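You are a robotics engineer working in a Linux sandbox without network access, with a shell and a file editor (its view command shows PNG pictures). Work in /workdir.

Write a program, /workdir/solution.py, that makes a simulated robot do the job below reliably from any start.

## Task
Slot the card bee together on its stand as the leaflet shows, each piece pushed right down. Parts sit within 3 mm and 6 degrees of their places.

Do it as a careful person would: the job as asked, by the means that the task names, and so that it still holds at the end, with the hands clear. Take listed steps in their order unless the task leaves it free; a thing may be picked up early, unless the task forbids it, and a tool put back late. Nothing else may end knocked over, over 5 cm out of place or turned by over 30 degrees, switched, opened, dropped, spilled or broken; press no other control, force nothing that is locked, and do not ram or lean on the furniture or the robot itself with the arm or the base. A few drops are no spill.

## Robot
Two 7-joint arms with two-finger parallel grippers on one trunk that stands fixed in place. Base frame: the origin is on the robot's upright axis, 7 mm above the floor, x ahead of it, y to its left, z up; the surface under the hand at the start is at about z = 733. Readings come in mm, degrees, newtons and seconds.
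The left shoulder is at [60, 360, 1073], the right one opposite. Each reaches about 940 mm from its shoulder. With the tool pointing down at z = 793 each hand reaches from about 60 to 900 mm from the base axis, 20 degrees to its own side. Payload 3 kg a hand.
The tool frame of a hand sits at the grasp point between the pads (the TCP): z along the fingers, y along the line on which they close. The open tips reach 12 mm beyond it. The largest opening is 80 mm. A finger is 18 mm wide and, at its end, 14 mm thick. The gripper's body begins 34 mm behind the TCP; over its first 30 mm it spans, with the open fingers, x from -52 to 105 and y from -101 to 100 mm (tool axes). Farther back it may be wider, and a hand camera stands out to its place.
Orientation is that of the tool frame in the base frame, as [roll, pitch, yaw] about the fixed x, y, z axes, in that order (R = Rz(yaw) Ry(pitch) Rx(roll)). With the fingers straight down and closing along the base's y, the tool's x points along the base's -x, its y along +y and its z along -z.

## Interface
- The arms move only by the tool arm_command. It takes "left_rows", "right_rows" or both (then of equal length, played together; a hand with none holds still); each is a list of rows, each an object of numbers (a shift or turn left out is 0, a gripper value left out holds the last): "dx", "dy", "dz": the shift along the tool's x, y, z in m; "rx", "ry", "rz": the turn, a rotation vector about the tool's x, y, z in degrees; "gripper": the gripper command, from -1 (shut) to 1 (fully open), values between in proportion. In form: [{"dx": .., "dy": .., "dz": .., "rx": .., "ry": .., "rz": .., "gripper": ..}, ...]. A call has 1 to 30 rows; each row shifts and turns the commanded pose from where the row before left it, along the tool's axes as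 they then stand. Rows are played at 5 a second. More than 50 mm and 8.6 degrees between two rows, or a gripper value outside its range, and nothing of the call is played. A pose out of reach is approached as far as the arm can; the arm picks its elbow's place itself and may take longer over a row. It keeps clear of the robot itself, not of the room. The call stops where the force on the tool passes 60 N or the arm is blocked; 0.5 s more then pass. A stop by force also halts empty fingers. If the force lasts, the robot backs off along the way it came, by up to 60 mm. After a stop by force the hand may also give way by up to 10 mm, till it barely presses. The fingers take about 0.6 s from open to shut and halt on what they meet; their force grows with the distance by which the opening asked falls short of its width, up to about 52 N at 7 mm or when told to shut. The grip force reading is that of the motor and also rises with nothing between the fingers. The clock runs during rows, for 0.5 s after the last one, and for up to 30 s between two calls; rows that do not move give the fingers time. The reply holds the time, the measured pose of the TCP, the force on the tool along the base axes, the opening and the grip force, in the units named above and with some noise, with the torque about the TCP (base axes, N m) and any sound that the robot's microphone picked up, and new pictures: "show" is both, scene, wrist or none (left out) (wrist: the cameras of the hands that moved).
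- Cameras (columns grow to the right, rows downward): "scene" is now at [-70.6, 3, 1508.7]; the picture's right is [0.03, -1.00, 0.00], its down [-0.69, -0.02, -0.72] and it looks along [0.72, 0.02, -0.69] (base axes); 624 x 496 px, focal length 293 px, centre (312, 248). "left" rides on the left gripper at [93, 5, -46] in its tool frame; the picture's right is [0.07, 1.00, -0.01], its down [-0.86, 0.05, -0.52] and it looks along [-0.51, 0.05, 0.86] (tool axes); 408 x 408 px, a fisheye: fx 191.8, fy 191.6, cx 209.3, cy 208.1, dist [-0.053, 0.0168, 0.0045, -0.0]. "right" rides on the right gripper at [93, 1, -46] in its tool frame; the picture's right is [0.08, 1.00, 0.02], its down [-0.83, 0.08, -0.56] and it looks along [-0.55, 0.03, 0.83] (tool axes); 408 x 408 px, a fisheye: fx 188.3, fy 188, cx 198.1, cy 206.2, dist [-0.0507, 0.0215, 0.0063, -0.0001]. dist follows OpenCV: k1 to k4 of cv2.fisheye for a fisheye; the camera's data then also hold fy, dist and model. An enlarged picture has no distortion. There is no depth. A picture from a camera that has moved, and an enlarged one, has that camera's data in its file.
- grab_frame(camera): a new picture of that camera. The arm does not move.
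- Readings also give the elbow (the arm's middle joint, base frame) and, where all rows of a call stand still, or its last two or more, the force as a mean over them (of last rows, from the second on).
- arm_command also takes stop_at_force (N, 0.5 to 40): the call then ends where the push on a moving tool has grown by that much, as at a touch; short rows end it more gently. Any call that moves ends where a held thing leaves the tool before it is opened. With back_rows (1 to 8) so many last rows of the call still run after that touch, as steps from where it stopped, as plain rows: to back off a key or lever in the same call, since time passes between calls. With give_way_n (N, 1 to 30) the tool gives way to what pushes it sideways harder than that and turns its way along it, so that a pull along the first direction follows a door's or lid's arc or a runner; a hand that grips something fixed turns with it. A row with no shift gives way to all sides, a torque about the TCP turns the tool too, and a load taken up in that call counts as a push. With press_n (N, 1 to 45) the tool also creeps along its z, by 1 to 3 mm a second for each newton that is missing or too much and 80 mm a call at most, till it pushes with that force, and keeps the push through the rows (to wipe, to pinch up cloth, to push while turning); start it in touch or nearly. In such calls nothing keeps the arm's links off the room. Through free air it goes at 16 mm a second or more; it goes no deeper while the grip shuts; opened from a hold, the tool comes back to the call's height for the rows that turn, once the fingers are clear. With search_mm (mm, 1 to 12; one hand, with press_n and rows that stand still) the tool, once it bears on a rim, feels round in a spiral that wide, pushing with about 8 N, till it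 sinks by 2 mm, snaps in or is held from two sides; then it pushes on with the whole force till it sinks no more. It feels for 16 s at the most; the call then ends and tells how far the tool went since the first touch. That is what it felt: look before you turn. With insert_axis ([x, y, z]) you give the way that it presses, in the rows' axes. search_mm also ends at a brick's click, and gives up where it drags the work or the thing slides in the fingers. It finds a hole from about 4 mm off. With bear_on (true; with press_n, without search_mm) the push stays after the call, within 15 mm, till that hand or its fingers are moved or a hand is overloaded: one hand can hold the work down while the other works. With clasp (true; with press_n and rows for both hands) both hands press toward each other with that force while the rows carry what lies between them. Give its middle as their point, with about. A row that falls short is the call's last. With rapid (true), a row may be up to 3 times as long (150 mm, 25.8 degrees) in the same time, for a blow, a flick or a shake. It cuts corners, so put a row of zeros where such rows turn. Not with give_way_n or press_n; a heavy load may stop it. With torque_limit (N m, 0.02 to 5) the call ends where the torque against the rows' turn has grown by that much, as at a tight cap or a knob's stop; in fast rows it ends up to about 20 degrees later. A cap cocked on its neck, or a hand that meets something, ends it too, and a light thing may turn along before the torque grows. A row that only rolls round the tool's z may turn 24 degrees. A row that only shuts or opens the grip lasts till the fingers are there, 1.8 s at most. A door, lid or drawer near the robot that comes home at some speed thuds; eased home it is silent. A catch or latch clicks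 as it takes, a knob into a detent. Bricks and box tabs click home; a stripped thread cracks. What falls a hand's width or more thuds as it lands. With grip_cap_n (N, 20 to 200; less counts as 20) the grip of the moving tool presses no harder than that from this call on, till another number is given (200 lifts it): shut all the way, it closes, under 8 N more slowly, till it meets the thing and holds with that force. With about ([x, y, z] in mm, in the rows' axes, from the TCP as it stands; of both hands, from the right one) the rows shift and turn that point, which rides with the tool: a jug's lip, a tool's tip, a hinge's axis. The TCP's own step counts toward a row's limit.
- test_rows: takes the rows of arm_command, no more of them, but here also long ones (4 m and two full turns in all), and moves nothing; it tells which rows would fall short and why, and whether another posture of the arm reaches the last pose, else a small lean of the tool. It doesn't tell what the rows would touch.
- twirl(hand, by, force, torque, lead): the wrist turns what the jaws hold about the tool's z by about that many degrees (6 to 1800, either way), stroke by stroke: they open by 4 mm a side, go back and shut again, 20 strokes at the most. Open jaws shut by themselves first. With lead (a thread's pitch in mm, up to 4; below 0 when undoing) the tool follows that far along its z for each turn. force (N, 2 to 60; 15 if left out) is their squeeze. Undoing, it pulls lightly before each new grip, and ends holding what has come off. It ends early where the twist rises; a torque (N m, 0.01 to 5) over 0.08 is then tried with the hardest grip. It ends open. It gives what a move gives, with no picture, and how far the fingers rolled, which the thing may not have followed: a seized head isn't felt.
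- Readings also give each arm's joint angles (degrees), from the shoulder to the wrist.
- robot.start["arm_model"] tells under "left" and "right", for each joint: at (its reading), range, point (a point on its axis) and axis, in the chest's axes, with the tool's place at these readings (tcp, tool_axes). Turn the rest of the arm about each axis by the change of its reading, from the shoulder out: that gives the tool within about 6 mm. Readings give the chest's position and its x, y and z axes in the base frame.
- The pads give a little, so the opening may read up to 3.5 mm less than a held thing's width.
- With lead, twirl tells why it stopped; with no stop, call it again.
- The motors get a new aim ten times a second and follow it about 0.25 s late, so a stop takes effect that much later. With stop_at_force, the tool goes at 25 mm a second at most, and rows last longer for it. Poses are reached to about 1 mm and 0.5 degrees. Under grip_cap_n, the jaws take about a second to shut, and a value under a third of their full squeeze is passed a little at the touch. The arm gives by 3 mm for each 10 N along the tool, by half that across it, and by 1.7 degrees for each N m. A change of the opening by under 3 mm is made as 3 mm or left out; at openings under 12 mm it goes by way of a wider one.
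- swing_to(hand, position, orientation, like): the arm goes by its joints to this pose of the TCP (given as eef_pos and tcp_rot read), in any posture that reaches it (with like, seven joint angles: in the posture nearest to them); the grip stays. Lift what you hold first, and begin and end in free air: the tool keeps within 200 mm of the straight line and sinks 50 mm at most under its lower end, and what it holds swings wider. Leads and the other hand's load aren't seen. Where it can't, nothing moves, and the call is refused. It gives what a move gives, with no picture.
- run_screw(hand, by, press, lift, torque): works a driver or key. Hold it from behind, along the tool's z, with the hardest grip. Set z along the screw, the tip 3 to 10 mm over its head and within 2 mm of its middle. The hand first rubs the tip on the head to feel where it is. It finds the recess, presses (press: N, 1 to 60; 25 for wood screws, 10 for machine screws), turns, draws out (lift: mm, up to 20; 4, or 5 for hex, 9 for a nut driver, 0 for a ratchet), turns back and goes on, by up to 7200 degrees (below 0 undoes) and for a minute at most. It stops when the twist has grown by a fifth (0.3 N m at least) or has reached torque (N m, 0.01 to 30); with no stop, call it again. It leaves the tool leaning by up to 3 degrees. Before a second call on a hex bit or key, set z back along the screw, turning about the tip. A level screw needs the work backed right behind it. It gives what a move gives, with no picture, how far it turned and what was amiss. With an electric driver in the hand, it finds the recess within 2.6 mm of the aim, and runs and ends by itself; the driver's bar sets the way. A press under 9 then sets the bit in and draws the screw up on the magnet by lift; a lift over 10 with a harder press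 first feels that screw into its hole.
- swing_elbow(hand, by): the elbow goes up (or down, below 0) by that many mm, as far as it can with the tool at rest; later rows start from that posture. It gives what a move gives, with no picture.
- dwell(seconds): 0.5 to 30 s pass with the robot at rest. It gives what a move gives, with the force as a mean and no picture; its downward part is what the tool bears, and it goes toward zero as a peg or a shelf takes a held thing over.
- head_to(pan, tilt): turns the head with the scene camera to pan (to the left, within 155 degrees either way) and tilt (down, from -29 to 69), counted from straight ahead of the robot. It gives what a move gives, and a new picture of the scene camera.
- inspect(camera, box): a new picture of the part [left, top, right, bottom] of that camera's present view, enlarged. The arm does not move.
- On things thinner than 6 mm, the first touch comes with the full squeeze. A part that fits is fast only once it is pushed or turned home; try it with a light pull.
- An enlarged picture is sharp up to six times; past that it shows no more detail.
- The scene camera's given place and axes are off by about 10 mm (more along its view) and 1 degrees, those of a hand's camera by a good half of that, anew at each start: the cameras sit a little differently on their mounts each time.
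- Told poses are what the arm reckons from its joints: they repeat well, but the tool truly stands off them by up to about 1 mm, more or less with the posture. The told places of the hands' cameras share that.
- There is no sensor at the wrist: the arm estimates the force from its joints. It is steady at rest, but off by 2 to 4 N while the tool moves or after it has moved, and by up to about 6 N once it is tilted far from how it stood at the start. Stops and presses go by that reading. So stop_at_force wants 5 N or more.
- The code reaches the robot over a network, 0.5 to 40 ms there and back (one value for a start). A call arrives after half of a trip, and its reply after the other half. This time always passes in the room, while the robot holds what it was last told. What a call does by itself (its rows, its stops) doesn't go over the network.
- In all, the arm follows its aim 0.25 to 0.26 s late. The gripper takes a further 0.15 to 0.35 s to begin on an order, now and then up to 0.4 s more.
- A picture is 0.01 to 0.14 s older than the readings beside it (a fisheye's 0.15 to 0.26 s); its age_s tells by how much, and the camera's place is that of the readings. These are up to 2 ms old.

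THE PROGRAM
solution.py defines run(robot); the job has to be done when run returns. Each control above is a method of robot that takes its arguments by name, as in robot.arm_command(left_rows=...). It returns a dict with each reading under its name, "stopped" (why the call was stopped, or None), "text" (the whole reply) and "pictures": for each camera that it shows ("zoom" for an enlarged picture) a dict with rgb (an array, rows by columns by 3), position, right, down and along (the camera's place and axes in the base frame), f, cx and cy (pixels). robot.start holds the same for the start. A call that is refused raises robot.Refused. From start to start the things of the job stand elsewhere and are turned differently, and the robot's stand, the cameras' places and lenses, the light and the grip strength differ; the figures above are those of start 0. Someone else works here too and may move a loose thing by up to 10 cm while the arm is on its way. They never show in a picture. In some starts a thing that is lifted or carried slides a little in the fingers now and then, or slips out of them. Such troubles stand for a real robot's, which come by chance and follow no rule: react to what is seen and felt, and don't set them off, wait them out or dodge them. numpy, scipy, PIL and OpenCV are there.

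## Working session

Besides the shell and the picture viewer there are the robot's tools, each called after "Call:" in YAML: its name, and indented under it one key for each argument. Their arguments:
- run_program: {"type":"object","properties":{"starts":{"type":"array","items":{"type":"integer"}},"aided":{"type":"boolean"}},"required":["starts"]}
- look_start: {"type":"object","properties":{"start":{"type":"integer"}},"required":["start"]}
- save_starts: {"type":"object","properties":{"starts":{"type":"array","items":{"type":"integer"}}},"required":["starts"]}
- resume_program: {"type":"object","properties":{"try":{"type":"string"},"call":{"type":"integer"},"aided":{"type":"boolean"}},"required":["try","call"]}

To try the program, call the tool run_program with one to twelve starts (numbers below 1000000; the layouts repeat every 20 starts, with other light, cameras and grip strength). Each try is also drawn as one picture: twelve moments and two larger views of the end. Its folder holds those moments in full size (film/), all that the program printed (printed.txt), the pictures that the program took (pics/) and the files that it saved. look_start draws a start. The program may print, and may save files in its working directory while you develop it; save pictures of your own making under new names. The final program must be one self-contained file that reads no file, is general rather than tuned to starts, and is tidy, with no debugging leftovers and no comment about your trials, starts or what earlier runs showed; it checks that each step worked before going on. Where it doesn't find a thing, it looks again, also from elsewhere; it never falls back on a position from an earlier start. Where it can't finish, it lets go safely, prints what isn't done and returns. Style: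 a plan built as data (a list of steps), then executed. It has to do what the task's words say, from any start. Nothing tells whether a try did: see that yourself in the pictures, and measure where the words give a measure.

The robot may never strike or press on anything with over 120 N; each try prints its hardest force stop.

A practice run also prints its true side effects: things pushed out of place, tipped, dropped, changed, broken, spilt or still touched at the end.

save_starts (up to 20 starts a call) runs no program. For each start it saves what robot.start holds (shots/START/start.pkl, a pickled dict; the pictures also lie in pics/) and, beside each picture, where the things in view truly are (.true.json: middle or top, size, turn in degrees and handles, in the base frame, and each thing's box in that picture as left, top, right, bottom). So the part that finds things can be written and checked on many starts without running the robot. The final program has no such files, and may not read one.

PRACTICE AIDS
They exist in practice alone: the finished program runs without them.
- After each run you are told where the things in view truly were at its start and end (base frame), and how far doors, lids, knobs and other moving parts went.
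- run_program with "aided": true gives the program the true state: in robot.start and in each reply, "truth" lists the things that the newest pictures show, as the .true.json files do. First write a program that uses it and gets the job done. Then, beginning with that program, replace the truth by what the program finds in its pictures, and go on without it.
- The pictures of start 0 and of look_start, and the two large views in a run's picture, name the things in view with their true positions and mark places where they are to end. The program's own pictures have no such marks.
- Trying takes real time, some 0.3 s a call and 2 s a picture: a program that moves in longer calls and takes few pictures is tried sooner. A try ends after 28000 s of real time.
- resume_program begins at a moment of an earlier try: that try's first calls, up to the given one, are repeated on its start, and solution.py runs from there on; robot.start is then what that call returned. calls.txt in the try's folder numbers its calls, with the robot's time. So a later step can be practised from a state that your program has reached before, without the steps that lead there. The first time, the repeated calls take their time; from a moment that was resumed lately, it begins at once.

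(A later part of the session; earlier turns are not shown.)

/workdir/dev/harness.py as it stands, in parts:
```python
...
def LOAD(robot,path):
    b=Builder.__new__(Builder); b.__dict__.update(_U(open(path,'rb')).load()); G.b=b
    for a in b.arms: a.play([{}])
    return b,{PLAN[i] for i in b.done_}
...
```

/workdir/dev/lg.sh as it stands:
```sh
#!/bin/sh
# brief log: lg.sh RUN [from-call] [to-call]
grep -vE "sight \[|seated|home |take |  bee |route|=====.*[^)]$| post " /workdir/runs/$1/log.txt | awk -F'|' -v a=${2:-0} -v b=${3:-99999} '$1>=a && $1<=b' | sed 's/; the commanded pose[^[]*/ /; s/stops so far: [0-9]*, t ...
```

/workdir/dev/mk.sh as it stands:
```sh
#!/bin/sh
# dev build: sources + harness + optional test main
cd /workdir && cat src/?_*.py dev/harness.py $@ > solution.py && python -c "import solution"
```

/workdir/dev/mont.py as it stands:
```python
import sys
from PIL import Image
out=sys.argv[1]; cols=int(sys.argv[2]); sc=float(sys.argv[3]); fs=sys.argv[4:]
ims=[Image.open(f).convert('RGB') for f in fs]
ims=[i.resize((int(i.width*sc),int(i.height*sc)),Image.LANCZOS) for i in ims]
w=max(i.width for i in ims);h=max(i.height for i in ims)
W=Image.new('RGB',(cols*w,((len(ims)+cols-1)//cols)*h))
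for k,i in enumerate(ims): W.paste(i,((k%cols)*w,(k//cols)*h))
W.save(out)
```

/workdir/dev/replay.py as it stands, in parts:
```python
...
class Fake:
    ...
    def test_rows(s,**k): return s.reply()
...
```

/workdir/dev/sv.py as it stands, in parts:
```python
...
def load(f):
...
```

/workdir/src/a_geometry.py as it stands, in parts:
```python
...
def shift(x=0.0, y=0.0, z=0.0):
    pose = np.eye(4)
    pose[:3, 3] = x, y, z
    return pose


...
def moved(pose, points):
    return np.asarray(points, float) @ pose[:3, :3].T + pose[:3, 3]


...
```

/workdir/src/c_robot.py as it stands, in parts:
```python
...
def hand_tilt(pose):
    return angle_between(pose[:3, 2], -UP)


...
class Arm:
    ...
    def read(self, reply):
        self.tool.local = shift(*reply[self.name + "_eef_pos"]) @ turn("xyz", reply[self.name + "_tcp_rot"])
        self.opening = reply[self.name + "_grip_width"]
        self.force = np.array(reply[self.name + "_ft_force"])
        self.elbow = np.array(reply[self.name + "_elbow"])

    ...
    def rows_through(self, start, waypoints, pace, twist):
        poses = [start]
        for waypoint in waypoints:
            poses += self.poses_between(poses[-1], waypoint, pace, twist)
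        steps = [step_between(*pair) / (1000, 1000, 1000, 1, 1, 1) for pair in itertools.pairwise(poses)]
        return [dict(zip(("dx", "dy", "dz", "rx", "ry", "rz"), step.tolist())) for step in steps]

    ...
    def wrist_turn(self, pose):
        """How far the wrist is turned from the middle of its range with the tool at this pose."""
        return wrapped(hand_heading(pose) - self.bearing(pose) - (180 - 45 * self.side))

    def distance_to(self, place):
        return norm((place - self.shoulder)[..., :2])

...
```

```bash
cd /workdir && dev/lg.sh 019_start47 | grep -v "refind stand\|odds\|=====" | cut -c1-140 | head -75
```

```text
35|57s survey [0.85, 0.86, 0.8, 0.79, 0.83, 0.85, 0.86, 0.91, 0.92, 0.86, 0.95] [d001]
40|75s ! arm_command {'stop_at_force': 6} stopped in row 15 (left hand): the force on the tool changed by as much as was asked [534.1, -44.6
44|160s drag rack [ 1. -0.1 1.3 -0.1 0.2 -0.2] [-3.4 -4. 2.9 0. -0.2 0.1] [ 0.8 -7.5 21.2]
56|182s refind rack [659.8 179.2 735.1] [0.82, 0.83, 0.79, 0.82, 0.82, 0.92, 0.89, 0.94, 0.87, 0.96] [d002]
80|223s ! arm_command {} heard: thud [699.6, 95, 994.6] [0.2, 1.2, 0.1] 12.3
81|224s INJECT body [699.2 94.7 259.9] rack -67.0 bee 263.0 0.0
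81|224s TROUBLE the left arm was stopped on its way
103|252s refind rack [659.7 179. 735.1] [0.8, 0.76, 0.83, 0.84, 0.91, 0.9, 0.94, 0.87, 0.98] [d006]
114|273s seek body [704. 120. 810.1] [705.8 170.6 795.7] [0.92, -0.08, 0.38] 0.8859556 [d007]
125|307s grip 6.1
126|312s TROUBLE the body is not alone between the fingers
148|342s refind rack [658. 179.7 735.1] [0.82, 0.73, 0.81, 0.82, 0.91, 0.9, 0.94, 0.89, 0.95, 0.7] [d011]
164|376s ! arm_command {'stop_at_force': 8} stopped in row 6 (left hand): the force on the tool changed by as much as was asked [396.9, 485.
186|402s refind rack [645.5 180.7 735.1] [0.82, 0.72, 0.79, 0.84, 0.9, 0.88, 0.94, 0.89, 0.97] [d015]
197|423s seek body [376. 488. 770.1] [386.7 488.3 736.9] [0, 0, 1.0] 0.7410855 [d016]
197|423s slide 150.0 [[391, 486, 17.0], [401, 485, 17.0]]
201|432s ! arm_command {'stop_at_force': 6} stopped in row 14 (left hand): the force on the tool changed by as much as was asked [390.9, 485
202|437s drag body [-0.3 -0.7 1.4 0.2 0. 0.1] [ 0.9 -1.1 1.3 -0.1 0.3 0.2] [-1.7 1.1 7. ]
206|442s lying [ -5.6 0. 5.4 0. -23.7 0. ] 0.849736 [d017]
210|445s edge (0, -1, 0) [-0.1 1. 0. 0. 0. 0.2] [d018]
210|445s miss [ 50.1 0. 183.5 -0. 167.9 0. ]
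214|452s ! arm_command {'stop_at_force': 6} stopped in row 14 (left hand): the force on the tool changed by as much as was asked [387.8, 496
216|467s drag body [-0.6 -0.4 1.1 0.1 -0.1 0. ] [ 0.1 -0.8 1.5 0.4 -0.1 0. ] [-1.2 -2.2 7.8]
220|472s lying [-26.5 0. 2.3 0. -39.8 0. ] 0.86133325 [d019]
220|472s miss [-35.9 0. 106.7 0. 117.9 0. ]
223|477s ! arm_command {'stop_at_force': 6} stopped in row 14 (left hand): the force on the tool changed by as much as was asked [428, 565.4
225|494s drag body [-0.1 0.5 1.1 0.2 -0.1 -0.4] [-1.1 0.5 0.9 0.2 -0.1 -0.6] [-0.6 0.4 9.4]
229|499s lying [-29.3 0. 3.5 0. -66. -0. ] 0.8206432 [d020]
229|499s miss [-48.1 0. 83.7 0. 93.6 0. ]
232|505s ! arm_command {'stop_at_force': 6} stopped in row 14 (left hand): the force on the tool changed by as much as was asked [433.9, 571
234|522s drag body [-1. -0.1 1. 0.1 -0. -0.1] [-1. 0.2 1.1 0. 0.1 -0.2] [ 0.8 -0.1 6.8]
238|526s lying [-30.6 0. 5.7 0. -72.3 -0. ] 0.86160755 [d021]
238|526s miss [-42.9 0. 72. -0. 76.2 0. ]
241|532s ! arm_command {'stop_at_force': 6} stopped in row 14 (left hand): the force on the tool changed by as much as was asked [431.2, 573
243|546s drag body [-0.3 0.8 1.1 0. -0.2 -0.2] [-0.9 -0.9 1. 0.1 -0.4 -0. ] [0.1 1.9 5.8]
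247|551s lying [-18.2 0. -2.3 -0. -62.2 0. ] 0.82380295 [d022]
247|551s miss [-34.9 0. 70.2 0. 62.2 0. ]
251|560s ! arm_command {'stop_at_force': 6} stopped in row 12 (left hand): the force on the tool changed by as much as was asked [440.7, 574
253|573s drag body [ 0.6 0.7 1.4 -0.1 -0.1 0.1] [-0.8 0.8 1. -0.1 -0.3 0.4] [ 1.7 -1.4 6.2]
257|577s lying [-14.4 0. 0.4 -0. -52. -0. ] 0.8463236 [d023]
257|577s miss [-29. 0. 64.2 0. 52.3 0. ]
260|584s ! arm_command {'stop_at_force': 6} stopped in row 15 (left hand): the force on the tool changed by as much as was asked [436, 574.8
261|595s drag body [-0. 0.5 1.1 -0.1 0.1 0.2] [-0.9 1.4 1.1 -0.2 -0.4 0.4] [1.1 0.7 5.8]
265|600s lying [-10.9 0. 1.5 0. -45.2 -0. ] 0.8606014 [d024]
265|600s miss [-25.3 0. 61. 0. 45.5 0. ]
268|606s ! arm_command {'stop_at_force': 6} stopped in row 14 (left hand): the force on the tool changed by as much as was asked [432.9, 577
269|615s drag body [ 0.9 -0.5 1.5 -0.1 0. 0.3] [ 0.2 0.4 1.3 -0.1 0. -0.2] [0.9 0.2 6.7]
273|620s lying [ -9.3 0. 0.6 0. -40.2 0. ] 0.859763 [d025]
273|620s miss [-21.8 0. 58.1 0. 39.5 0. ]
276|626s ! arm_command {'stop_at_force': 6} stopped in row 14 (left hand): the force on the tool changed by as much as was asked [431.7, 576
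277|634s drag body [ 0.1 0.1 1. 0.1 0.1 -0.1] [-0.4 0.1 1.3 -0.1 -0.3 0.3] [ 1.3 -0.3 6.6]
281|639s lying [ -7.5 0. -0. 0. -33.4 -0. ] 0.8680528 [d026]
281|639s TROUBLE the body could not be slid to the edge
303|665s refind rack [645.4 180.4 735.1] [0.82, 0.78, 0.81, 0.83, 0.91, 0.9, 0.93, 0.93, 0.96] [d028]
314|687s seek body [416. 544. 738.1] [432.4 575. 736. ] [-0, 0, 1.0] 0.68464416 [d029]
318|694s slide 150.0 [[439, 570, 17.0], [398, 483, 17.0]]
322|700s ! arm_command {'stop_at_force': 6} stopped in row 13 (left hand): the force on the tool changed by as much as was asked [439.2, 570
323|710s drag body [-0. 0.5 1.5 0.3 -0.1 -0.1] [ 0.8 -0.8 1.1 0. -0.1 -0.2] [1.7 0.2 4.2]
327|714s lying [-3.4 0. 11.2 0. -7.1 -0. ] 0.86331594 [d031]
331|717s edge (0, -1, 0) [-0.1 2. 0. 0. 0. -0.2] [d032]
331|717s miss [ 62. 0. 118.6 0. 10.6 0. ]
335|723s ! arm_command {'stop_at_force': 6} stopped in row 14 (left hand): the force on the tool changed by as much as was asked [386.5, 494
336|733s drag body [-0.2 -0.3 1. -0. -0.4 0. ] [-0.3 0.1 1.1 -0. -0.4 0.2] [-0.7 -2.7 7.4]
340|737s lying [-0.4 0. -2.2 0. -0.2 -0. ] 0.8546626 [d033]
340|737s miss [ 0.8 0. 46.6 0. 0.7 0. ]
343|741s ! arm_command {'stop_at_force': 6} stopped in row 13 (left hand): the force on the tool changed by as much as was asked [427.1, 585
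344|746s drag body [ 0.1 0.6 1.1 -0.2 0.1 0.2] [-0.8 0.6 1. -0.1 -0.2 0.2] [ 2.3 -1.8 5.7]
348|751s lying [-0.6 0. -2.2 -0. -0.7 0. ] 0.8295701 [d034]
348|751s miss [-0.3 0. 4.8 0. 0.5 0. ]
351|756s ! arm_command {'stop_at_force': 6} stopped in row 14 (left hand): the force on the tool changed by as much as was asked [413.9, 626
352|758s drag body [-0.3 0.7 1. 0. -0. -0.2] [-1.6 0.3 0.9 -0.1 -0.1 -0. ] [ 0.9 -2. 6.7]
356|763s lying [-0.2 0. -1.7 -0. -0.1 0. ] 0.8384798 [d035]
356|763s miss [-0.4 0. 1.8 0. 0. 0. ]
397|843s ! arm_command {} heard: thud [569.9, 167.5, 995.4] [1, 0.4, 0.8] 12.5
398|844s INJECT large black disc [569.8 167.3 260.3] rack -51.0 bee 241.0 0.0
```

```bash
cd /workdir && python dev/mont.py pics/m.png 1 0.6 runs/019_start45/d029.jpg runs/019_start45/d015.jpg runs/019_start47/d007.jpg; grep -E "take0|^8[0-9]\|.*take" runs/019_start45/log.txt | cut -c1-200;  dev/lg.sh 019_start47 398 | grep -v "refind stand\|odds\|=====\|changed by" | cut -c1-140 | head -30
```

```text
82|150s take large black disc [ 1.3 -2.8  0.7  0.1  0.7  1.2] [-0.3  0.8  0.4  0.1  0.1 -0.4] [ 0.5  0.1 -0.9] [0.94, 0.44] 0 [d007]
398|844s INJECT large black disc [569.8 167.3 260.3] rack -51.0 bee 241.0 0.0
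398|844s TROUBLE the left arm was stopped on its way
420|864s refind rack [644.7 180.4 735.1] [0.75, 0.77, 0.78, 0.83, 0.87, 0.75, 0.92, 0.31] [d042]
431|881s seek large black disc [560. 168. 778.1] [570.1 157. 758.4] [-0.04, 0.15, 0.99] 0.5252585 [d043]
439|896s seek large black disc [600. 120. 746.1] [571.5 155.5 752. ] [-0.18, 0.16, 0.97] 0.50849074 [d044]
447|908s seek large black disc [256. 440. 786.1] [217.2 458.5 774.4] [0.23, 0.64, 0.73] 0.42973548 [d045]
455|924s seek small black disc [600. 176. 746.1] [586.9 156.3 748.9] [-0.22, -0.04, 0.97] 0.47614005 [d046]
463|938s seek small black disc [568. 112. 786.1] [563.7 143. 779.7] [-0.19, -0.1, 0.98] 0.3642846 [d047]
471|951s seek small black disc [544. 176. 802.1] [559.1 161.6 767.8] [-0.3, 0.12, 0.95] 0.393347 [d048]
474|955s TROUBLE the large black disc was not found
494|973s refind rack [644.7 180.6 735.1] [0.77, 0.74, 0.83, 0.83, 0.88, 0.75, 0.95] [d051]
505|989s seek large black disc [600. 176. 746.1] [572.2 160.8 757.5] [0.03, 0.32, 0.95] 0.90043795 [d052]
513|1004s seek small black disc [600. 120. 746.1] [578.5 124.7 757.2] [-0.08, 0.62, 0.78] 0.59975016 [d053]
521|1019s seek small black disc [552. 112. 802.1] [564. 125.8 776.9] [-0.37, -0.37, 0.85] 0.3360812 [d054]
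529|1032s seek small black disc [ 496. -256. 738.1] [ 512.8 -220.7 726.2] [-0.62, -0.03, 0.79] 0.5526174 [d055]
533|1043s slide clear 67.60320898189289 [-108. 0. 0.]
538|1073s drag large black disc [ 0.1 -0.1 0.6 -0. -0.3 -0.1] [ 1. 0. 1.5 -0.2 -0.4 -0. ] [ 3. -0.7 4.5]
542|1081s elbow left [ -2.1 486.1 1367.9] [ 12.2 447.7 1384.1]
562|1100s elbow left [ -12.8 518. 1349.9] [ 13.1 442.8 1385. ]
562|1102s refind rack [550.2 163.7 735.1] [0.83, 0.73, 0.8, 0.82, 0.91, 0.77, 0.88] [d058]
574|1116s elbow left [ -23. 555.9 1320. ] [ 16. 434.7 1387.9]
574|1121s seek large black disc [472. 168. 762.1] [466.3 150.7 747.9] [-0.43, 0.13, 0.89] 0.51855814 [d059]
583|1133s elbow left [ -29.8 594. 1281.8] [ 16.9 432. 1389.2]
583|1138s seek large black disc [440. 128. 810.1] [469.3 158.6 757.3] [0.08, 0.31, 0.95] 0.85857123 [d060]
592|1154s elbow left [ -23.8 561. 1315.9] [ 11. 449.1 1383.1]
592|1159s seek small black disc [480. 112. 762.1] [475.4 122.5 748.8] [-0.31, 0.38, 0.87] 0.49913403 [d061]
601|1169s elbow left [ -18.9 537.9 1335.2] [ 11.9 446. 1384.1]
601|1174s seek small black disc [472. 184. 754.1] [471.5 171.4 748.2] [-0.49, 0.24, 0.84] 0.4129087 [d062]
610|1186s elbow left [ -30. 598.8 1277. ] [ 11.9 446.9 1383.9]
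610|1191s seek small black disc [424. 112. 810.1] [445.2 134.3 795.9] [-0.37, -0.11, 0.92] 0.33429712 [d063]
```

View /workdir/pics/m.png

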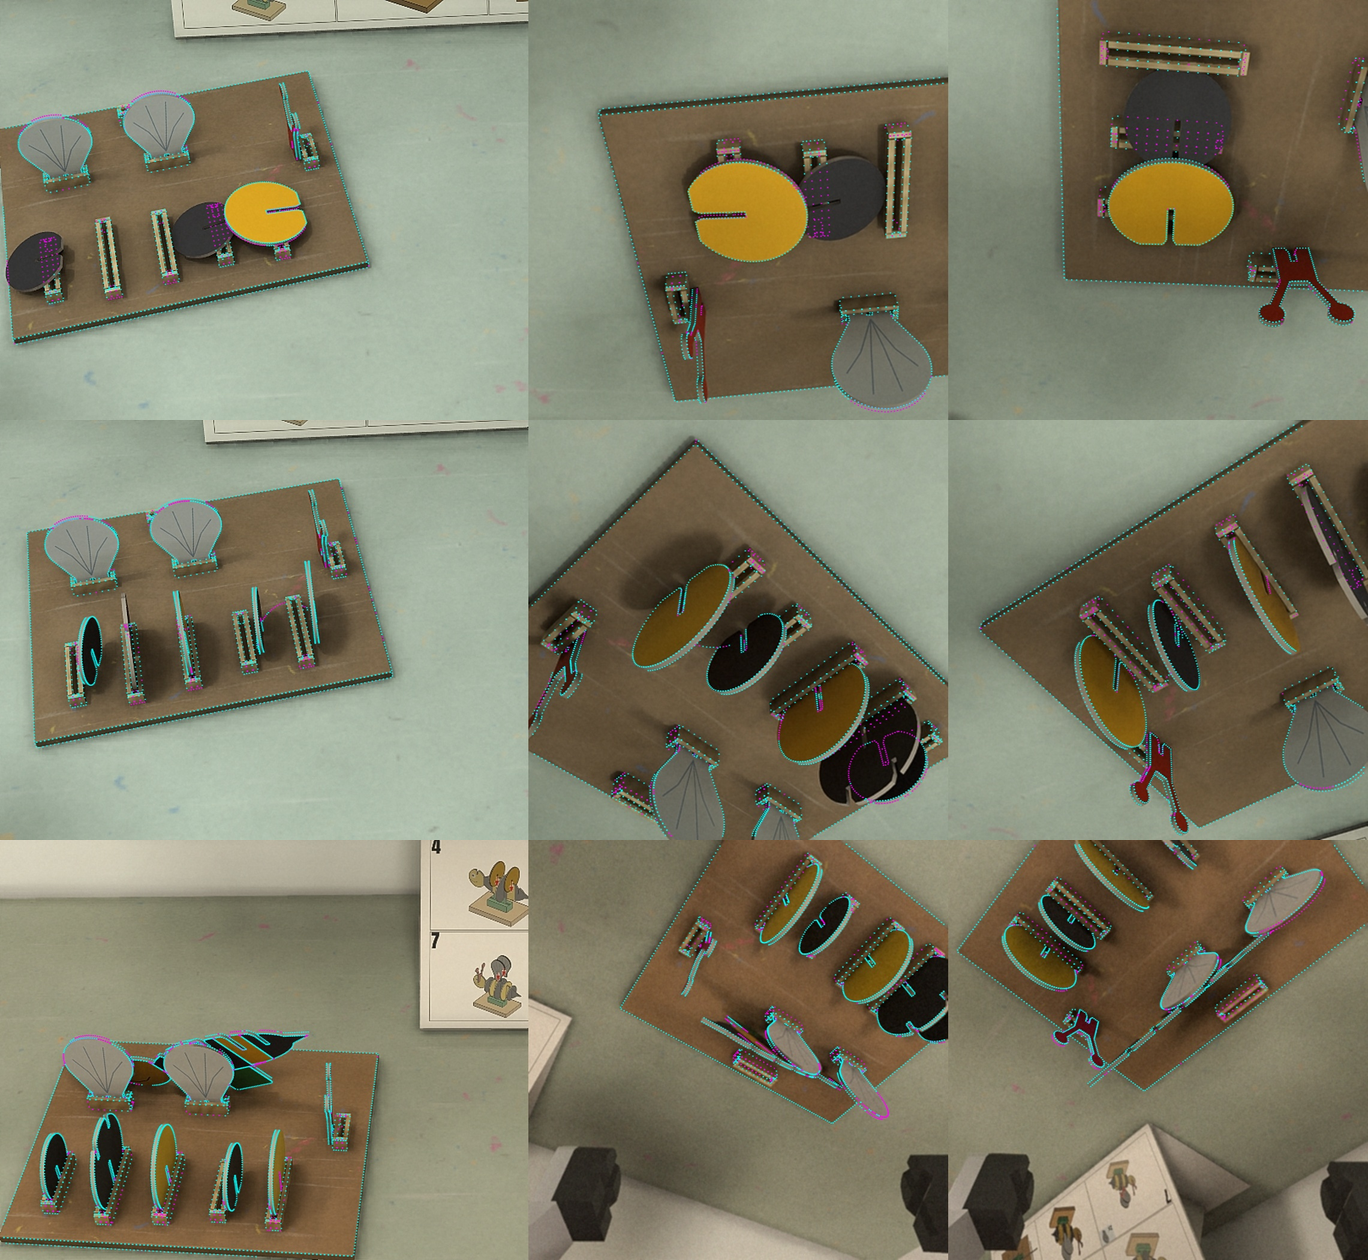

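```bash
cd /workdir && grep -E "take " runs/019_start45/log.txt | cut -c1-200; python - <<'EOF'
from PIL import Image
ims=[Image.open(f'/workdir/runs/019_start45/d0{n}.jpg') for n in ('07','20','24')]
W=Image.new('RGB',(1400,1050))
W.paste(ims[0].crop((700,0,1400,700)),(0,0)); W.paste(ims[1].crop((700,0,1400,700)),(700,0)); W.paste(ims[1].resize((700,350)),(0,700)); W.paste(ims[2].resize((700,350)),(700,700))
W.resize((1120,840)).save('/workdir/pics/m.png')
EOF
```

```text
54|99s take body [ 0.2 -0.6  3.  -0.3 -0.6 -0.1] [-0.1 -1.5  0.5  0.1  0.3  0.3] [-1.  -0.5 -0.4] [0.9, 0.98] 0 [d003]
82|150s take large black disc [ 1.3 -2.8  0.7  0.1  0.7  1.2] [-0.3  0.8  0.4  0.1  0.1 -0.4] [ 0.5  0.1 -0.9] [0.94, 0.44] 0 [d007]
114|187s take large black disc [ 0.9 -2.7  0.5 -0.3  0.   0. ] [-0.2  2.2  0.5 -0.  -0.1  0. ] [ 0.1  1.6 -0.6] [0.93, 0.94] 0 [d011]
204|340s take large black disc [-2.4  3.2  0.9  0.3 -0.4  0.5] [ 0.5 -2.8  0.8  0.2  0.1 -0.6] [ 0.4  1.7 -1.2] [0.94, 0.83] 5 [d021]
230|390s take yellow disc [-2.6 -1.   0.7 -0.6 -0.1  0.3] [ 0.  -0.3  0.2 -1.  -0.   0.4] [-0.  -0.3 -0.4] [0.93, 0.64] 24 [d025]
```

View /workdir/pics/m.png

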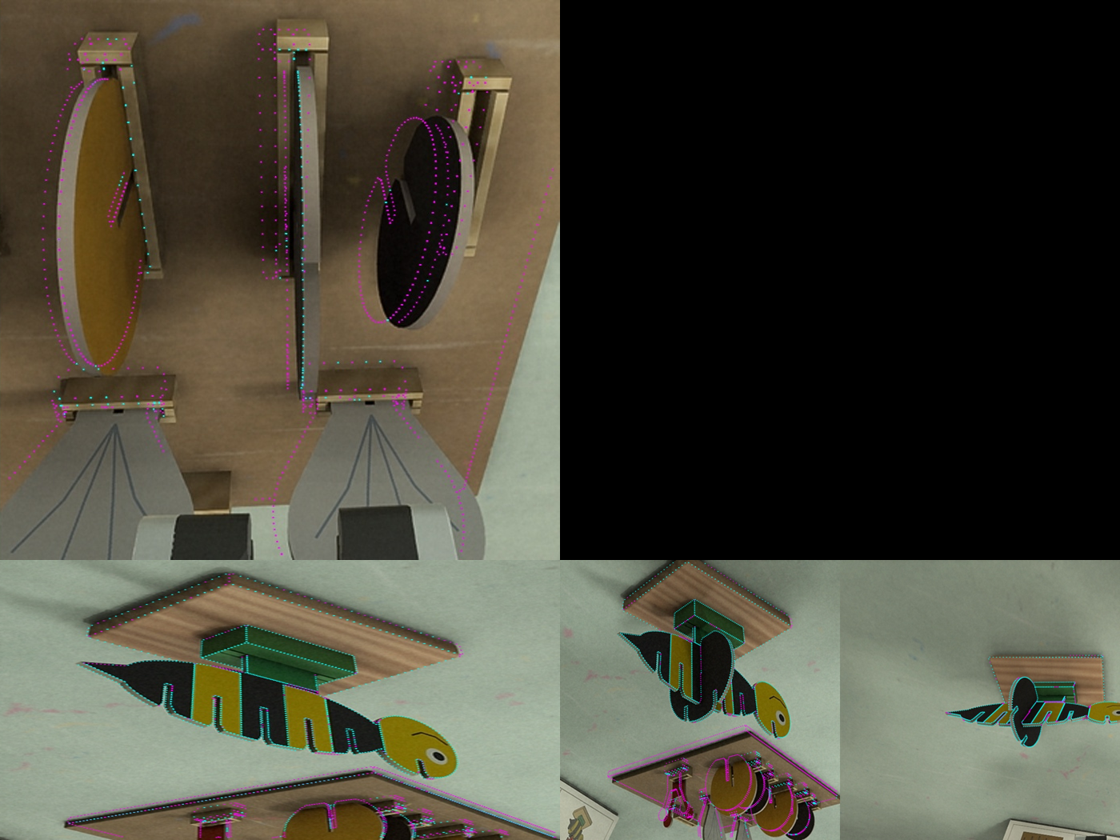

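```bash
cd /workdir && ls runs/019_start45/pics | grep -c true; grep -E "refind rack" runs/019_start45/log.txt | cut -c1-150; grep -E "^2[23][0-9]\|" runs/019_start45/log.txt | cut -c1-220; python - <<'EOF'
import json,glob
for r in (41,43,45,47):
    a=[json.load(open(f)) for f in glob.glob(f'/workdir/runs/019_start{r}/pics/*_zoom.json')]
    a=[x['age_s'] for x in a if x['position'][2]<1400]; print(r,min(a),max(a))
EOF
```

```text
0
105|176s refind rack [612.8 200.5 733.2] [0.89, 0.8, 0.79, 0.82, 0.91, 0.86, 0.91, 0.95, 0.92] [d009]
143|227s refind rack [612.6 200.6 733.2] [0.84, 0.84, 0.85, 0.84, 0.91, 0.87, 0.94, 0.94] [d013]
185|304s refind rack [612.3 200.5 733.2] [0.87, 0.89, 0.88, 0.86, 0.87, 0.79, 0.88, 0.93, 0.52] [d018]
262|460s refind rack [613.4 197.7 733.2] [0.79, 0.83, 0.87, 0.81, 0.12, 0.5, 0.08] [d028]
220|375s home True [-0.3  0.6  0.8  0.2 -0.  -0.2] [ 0.4 -1.3  5.4] 1.8
225|381s seated [ 0.   0.1 -0.   0.3 -0.  -0.4] [0.82, 0.88, 0.93] [d024]
225|381s ===== front yellow disc 
230|390s take yellow disc [-2.6 -1.   0.7 -0.6 -0.1  0.3] [ 0.  -0.3  0.2 -1.  -0.   0.4] [-0.  -0.3 -0.4] [0.93, 0.64] 24 [d025]
232|398s route None
236|425s sight [ 3.4 -2.9  0.6  0.   0.  -0.2] [-3.6 -0.2  4.5 -0.4 -1.1  0.2] [-0.2 -0.2  0.1 -0.1 -0.3 -0.1] [-0.5 -2.6 -0.8] [0.9, 0.92, 0.84, 0.9] [d026]
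239|429s INJECT yellow disc [ 478.  -188.6  174. ] rack 239.0 bee -26.0 0.0
239|429s TROUBLE the yellow disc slipped out of the fingers
239|429s ===== front yellow disc (recover)
41 0.189 0.226
43 0.169 0.21
45 0.194 0.244
47 0.156 0.233
```

View /workdir/runs/019_start45/d025.jpg

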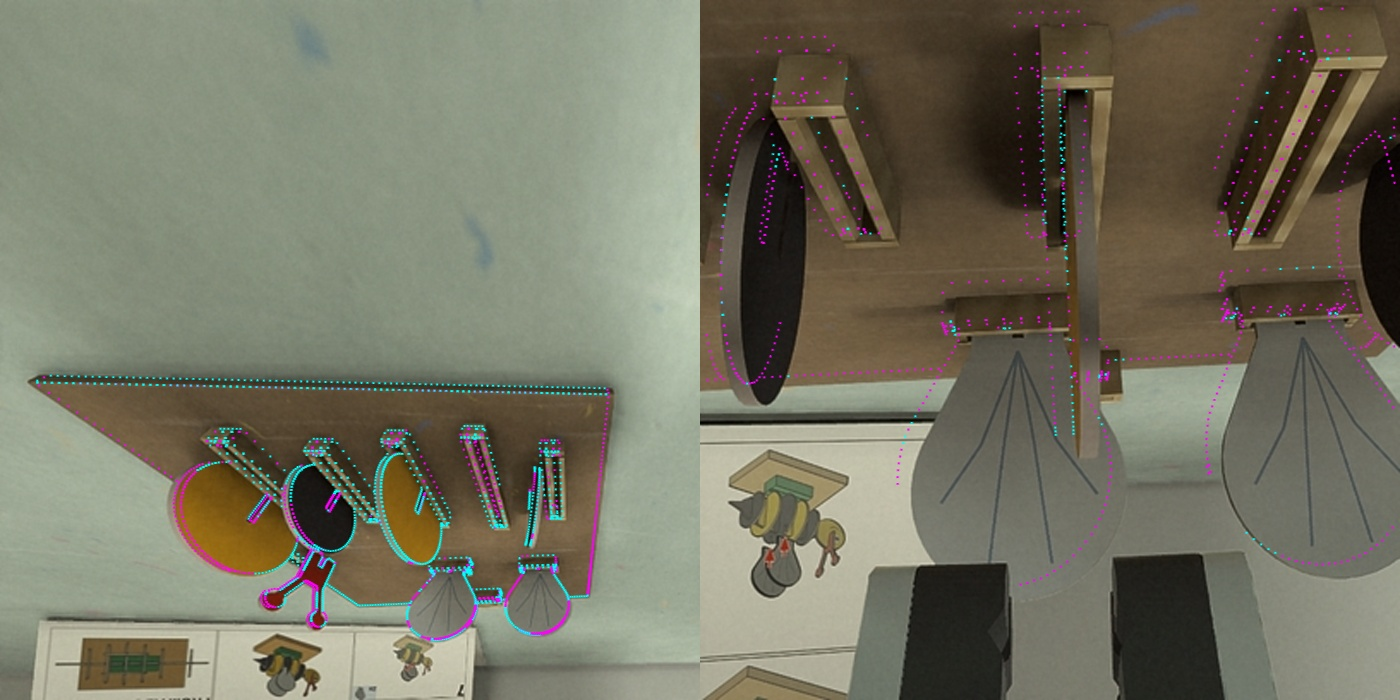

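```bash
cd /workdir && sed -i 's/route|=====/route|changed by|odds|=====/' dev/lg.sh; dev/lg.sh 019_start43 | grep -v "=====" | cut -c1-170 | head -32; grep -E "^3[2-6][0-9]\|" runs/019_start43/log.txt | grep -E "take|sight|home" | cut -c1-200; echo; dev/lg.sh 019_start41 | grep -v "refind stand\|=====\|drag body" | cut -c1-130 | head -44
```

```text
35|59s survey [0.85, 0.9, 0.82, 0.8, 0.84, 0.83, 0.83, 0.82, 0.92, 0.89, 0.84] [d001]
106|194s INJECT large black disc [ 545.7 -161.6 110.4] rack 228.0 bee -43.0 2.1
152|283s INJECT yellow disc [605.3 141.3 86.5] rack -72.0 bee 197.0 0.0
152|283s TROUBLE the left arm was stopped on its way
165|300s refind stand [ 542.3 -150.8 733.1] [0.85, 0.88, 0.93, 0.91] [d016]
175|314s refind rack [642. 206.2 731.9] [0.86, 0.83, 0.8, 0.8, 0.89, 0.94] [d017]
186|335s seek yellow disc [592. 144. 750.9] [584.6 141. 770.3] [0.06, 1, 0.04] 0.91317195 [d018]
232|424s INJECT small black disc [496.1 306.1 95.1] rack 31.0 bee 352.0 0.0
232|424s TROUBLE the left arm was stopped on its way
236|435s elbow left [ 150.9 181.9 1331. ] [ 73.1 309.9 1395.8]
246|446s refind stand [ 541.9 -150.5 732.9] [0.89, 0.9, 0.92, 0.95, 0.93] [d025]
257|457s elbow left [ -8.1 500. 1360. ] [ 32. 397. 1395.8]
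257|458s refind rack [641.8 206.2 731.9] [0.88, 0.85, 0.81, 0.81, 0.88] [d026]
268|476s seek small black disc [544. 312. 758.9] [539.5 311.8 764.2] [0.16, -0.99, 0.01] 0.97228616 [d027]
313|556s INJECT small black disc [ 555.2 -210.5 155.3] rack 278.0 bee -29.0 0.0
313|556s TROUBLE the small black disc slipped out of the fingers
326|573s refind stand [ 543.7 -152.7 733.2] [0.9, 0.89, 0.96, 0.94, 0.92, 0.92] [d035]
336|585s refind rack [641.8 206.2 731.9] [0.89, 0.84, 0.81, 0.8] [d036]
347|604s seek small black disc [ 704. -152. 742.9] [ 699.3 -150.4 756.5] [-0.39, 0.92, 0.0] 0.93122995 [d037]
361|627s ! arm_command {} [560.8, -208.9, 901.3] [0.9, 0.8, -0.9] 1.8
361|627s TROUBLE the left arm fell short of its aim
363|629s ! arm_command {} [560.9, -209.2, 902.7] [1, 0.9, -1.3] 1.8
364|630s ! arm_command {} [560.9, -209.1, 902.5] [1.1, 0.9, -1.4] 1.8
364|630s TROUBLE the left arm fell short of its aim
366|633s ! arm_command {} [560.9, -209.1, 902.5] [0.9, 1, -1.2] 1.8
367|634s ! arm_command {} [560.9, -209.1, 902.5] [1, 0.9, -1.2] 1.8
367|634s TROUBLE the left arm fell short of its aim
369|636s ! arm_command {} [560.9, -209.1, 902.5] [0.8, 0.8, -1.2] 1.8
370|637s ! arm_command {} [560.9, -209.1, 902.5] [0.9, 1, -1.2] 1.8
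370|637s TROUBLE the left arm fell short of its aim
372|639s ! arm_command {} [560.9, -209.1, 902.5] [0.9, 0.9, -1.2] 1.8
373|641s ! arm_command {} [560.9, -209.1, 902.5] [0.9, 0.8, -1.3] 1.8
356|617s take small black disc [ 0.1 -1.5  0.  -0.5 -0.5 -0. ] [ 0.   0.8  0.1  0.  -0.1 -0.3] [-0.3  0.6 -0.2] [0.92, 0.8] 25 [d039]

35|59s survey [0.23, 0.92, 0.54, 0.61, 0.61, 0.81, 0.36, 0.38] [d001]
35|59s TROUBLE the views of the rack and the stand do not agree
69|126s survey [0.82, 0.88, 0.83, 0.81, 0.83, 0.83, 0.84, 0.82, 0.92, 0.84, 0.91] [d002]
96|175s ! arm_command {} heard: thud [745.7, 114.1, 1009.9] [-0.8, 1.8, 0.6] 12.5
97|176s INJECT body [745.7 114.2 259.9] rack -75.0 bee 309.0 0.0
97|176s TROUBLE the left arm was stopped on its way
119|204s refind rack [698.8 132.6 749.9] [0.81, 0.85, 0.78, 0.8, 0.86, 0.82, 0.92, 0.82, 0.91] [d006]
130|225s seek body [728. 168. 808.9] [759.9 123.7 796.4] [0.76, -0.07, 0.64] 0.35217124 [d007]
138|241s seek body [744. 80. 816.9] [746.2 109. 815.3] [0.83, 0.18, 0.53] 0.33500001796107853 [d008]
146|257s seek body [800. 88. 768.9] [773.5 149.2 760.4] [0.76, 0.4, 0.51] 0.2585346385348708 [d009]
149|262s TROUBLE the body was not found
169|287s refind rack [698.8 133. 749.9] [0.79, 0.85, 0.8, 0.8, 0.86, 0.83, 0.92, 0.84, 0.95] [d012]
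181|305s elbow left [ -8. 500. 1360.] [ 14.9 438. 1387. ]
181|310s seek body [760. 128. 784.9] [766.5 162.1 781.1] [0.82, 0.07, 0.57] 0.29115634675742447 [d013]
190|320s elbow left [ -2.1 484.9 1367.8] [ 11. 448.1 1384.2]
190|324s seek body [616. 216. 768.9] [744.2 110.5 950.8] [0.92, 0.36, 0.15] 0.0 [d014]
199|336s elbow left [ -3. 487.9 1367. ] [ 11.1 451. 1383. ]
199|340s seek body [720. 176. 816.9] [744. 149.3 803.4] [0.84, 0.19, 0.52] 0.9024236 [d015]
211|373s grip 10.1
212|379s TROUBLE the body is not alone between the fingers
234|409s refind rack [698.2 132.8 749.9] [0.8, 0.83, 0.78, 0.81, 0.85, 0.8, 0.91, 0.86, 0.93, 0.8] [d019]
245|437s grip 8.6
246|441s TROUBLE the body is not alone between the fingers
250|446s elbow left [ 117. 237.1 1369.9] [ 77.1 305.9 1394.8]
270|468s elbow left [ -22. 544. 1330.] [ 13. 437.9 1387. ]
270|470s refind rack [697.8 132.7 749.9] [0.8, 0.8, 0.79, 0.8, 0.85, 0.83, 0.94, 0.87, 0.94, 0.6] [d023]
282|487s elbow left [ -6.1 491.9 1365.1] [ 9. 450. 1383.]
282|491s seek body [744. 88. 824.9] [735.4 147.2 810.2] [0.97, 0.24, 0.07] 0.8145033 [d024]
303|537s elbow left [ 117.9 230.1 1366.9] [ 80. 296.9 1392.8]
323|558s elbow left [ -25.1 567. 1311. ] [ 8. 458. 1379.9]
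323|559s refind rack [694.3 131.8 749.9] [0.83, 0.79, 0.81, 0.81, 0.86, 0.82, 0.9, 0.87, 0.91] [d028]
335|573s elbow left [ -21.8 554.1 1323. ] [ 16.1 433.9 1387.9]
335|578s seek body [440. 608. 752.9] [470.4 594.2 751.4] [-0, 0, 1.0] 0.7911629 [d029]
335|578s slide 150.0 [[474, 591, 17.0], [497, 617, 17.0]]
344|596s lying [-25.3 0. -14. -0. -29.3 0. ] 0.8633483 [d030]
348|600s edge (1, 0, 0) [-8.2 0.1 0. 0. 0. 0.7] [d031]
348|600s miss [-29.2 -0. 175.6 -0. 176.9 0. ]
358|626s lying [-72.9 0. 18.5 -0. -78.6 -0. ] 0.21933899788271052 [d032]
358|626s TROUBLE the body did not slide along
380|654s refind rack [694.5 132. 749.9] [0.84, 0.8, 0.81, 0.79, 0.85, 0.81, 0.92, 0.9, 0.93] [d034]
391|676s seek body [440. 616. 752.9] [468.8 598.8 750.9] [-0.01, 0, 1.0] 0.84509355 [d035]
395|683s slide 180.0 [[460, 599, 17.0], [478, 620, 17.0]]
404|696s lying [-23.9 0. -8.8 -0. 0. -0. ] 0.85777086 [d037]
408|700s edge (1, 0, 0) [ 0.2 0.1 0. 0. 0. -0.1] [d038]
```

```bash
cd /workdir && cat > dev/x_t.py <<'EOF'
def MAIN(robot):
    print(robot.start['text'][:420]); print(robot.start['left_joint angles'], robot.start['left_tcp_rot'])
    b,done=LOAD(robot,'/workdir/runs/019_start43/state361.pkl')
    a=b.arm
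    print(a.wrist_turn(a.tool.pose), hand_tilt(a.tool.pose), a.distance_to(moved(a.tool.pose,(0,0,-210))), b.helper.tool.place)
    for T in (shift(z=50)@a.tool.pose, shift(-30,30,30)@a.tool.pose):
        print(robot.test_rows(left_rows=a.rows_through(a.tool.pose,[T],2000,90))['text'])
EOF
dev/mk.sh dev/x_t.py; python dev/mont.py pics/m.png 2 0.8 $(ls runs/019_start43/film/* | tail -2)
```

```text
(no output)
```

View /workdir/pics/m.png

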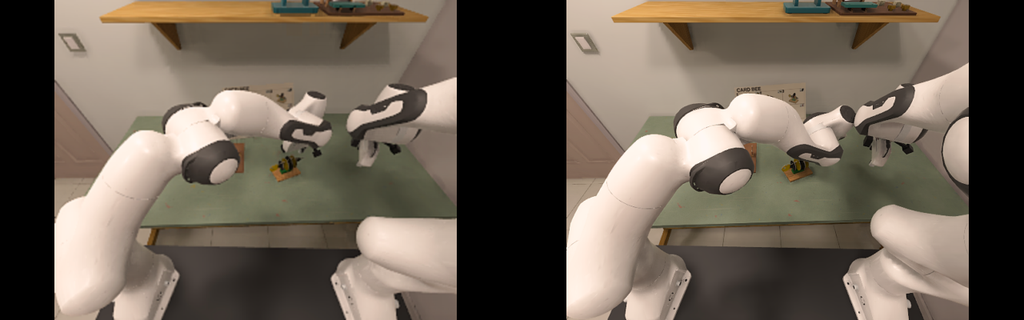

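Call:
resume_program:
  try: "019_start43"
  call: 361

```text
start 43: the program ran to its end; ended at 506 s after 4 calls; force stops 0; side effects: bee rib4 is still touched; picture: runs/020_start43/film.png
truly, at the start (base frame, mm): bee stand middle [666.0, -46.0, 747.0], turned -93.0 degrees; card bee body middle [720.0, 213.0, 782.0], turned -92.0 degrees; small black card disc middle [572.0, 315.0, 763.0], turned 99.0 degrees; yellow card disc middle [582.0, 218.0, 770.0], turned 92.0 degrees; large black card disc middle [579.0, 250.0, 773.0], turned 84.0 degrees; yellow card disc middle [585.0, 141.0, 770.0], turned 87.0 degrees; small black card disc middle [587.0, 165.0, 763.0], turned 97.0 degrees; card wing middle [673.0, 289.0, 779.0], turned -88.0 degrees; card wing middle [676.0, 207.0, 779.0], turned -88.0 degrees; card feeler piece middle [655.0, 92.0, 769.0], turned 92.0 degrees; bee parts rack middle [642.0, 206.0, 743.0], turned -88.0 degrees
truly, at the end (base frame, mm): bee stand middle [543.0, -153.0, 747.0], turned -65.0 degrees; card bee body middle [543.0, -152.0, 787.0], turned -66.0 degrees; small black card disc middle [529.0, -121.0, 805.0], turned 115.0 degrees; yellow card disc middle [538.0, -142.0, 806.0], turned 115.0 degrees; large black card disc middle [548.0, -163.0, 806.0], turned 114.0 degrees; yellow card disc middle [557.0, -184.0, 806.0], turned 114.0 degrees; small black card disc middle [578.0, -201.0, 879.0], turned 114.0 degrees; card wing middle [673.0, 289.0, 779.0], turned -88.0 degrees; card wing middle [676.0, 207.0, 779.0], turned -88.0 degrees; card feeler piece middle [655.0, 93.0, 769.0], turned 92.0 degrees; bee leaflet middle [921.0, -13.0, 864.0], turned -80.0 degrees
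clock: 504.9
left_eef_pos: [560.8, -209.1, 901.1]
left_tcp_rot: [-179.8, -24.9, 23.9]
left_ft_force: [0.9, 0.8, -0.9]
left_moment: [-0.01, 0.0, -0.11]
left_grip_width: 1.8
left_finger_force: 65.2
left_joint angles: [59.8, 46.6, -9.3, 77.1, -22.2, 53.5, -89.5]
left_elbow: [215.0, 119.9, 1230.9]
left hand out of reach, approached as far as the arm can: row 10 (row 10: the arm would meet the other arm; short by 14.0 mm 
[59.8, 46.6, -9.3, 77.1, -22.2, 53.5, -89.5] [-179.8, -24.9, 23.9]
-62.414330330867 25.000748562885295 737.1815544974444 [ 451.9 -414.9  969.2]
left hand would fall short: row 1 (row 1: the arm would meet the other arm; short by 50.0 mm and 0.0 degrees; no clear posture reaches the last pose from here; it does with the tool turned by [-12.0, -6.0, -6.0] degrees about the base axes)
left hand would fall short: row 1 (row 1: the arm would meet the other arm; short by 51.0 mm and 0.0 degrees; another posture of the arm reaches the last pose)
```

```bash
cd /workdir && python - <<'EOF'
from PIL import Image
import glob,re
L=open('/workdir/runs/015_start2/log.txt').read()
ds=re.findall(r'take (?:small|feeler).*\[(d\d+)\]',L); print(ds)
a=[Image.open(f'/workdir/runs/015_start2/{d}.jpg') for d in ds]
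W=Image.new('RGB',(1400,700)); W.paste(a[1].crop((700,0,1400,700)),(0,0)); W.paste(a[2].crop((0,0,700,700)),(700,0)); W.save('pics/m.png')
EOF
```

```text
['d020', 'd024', 'd028']
```

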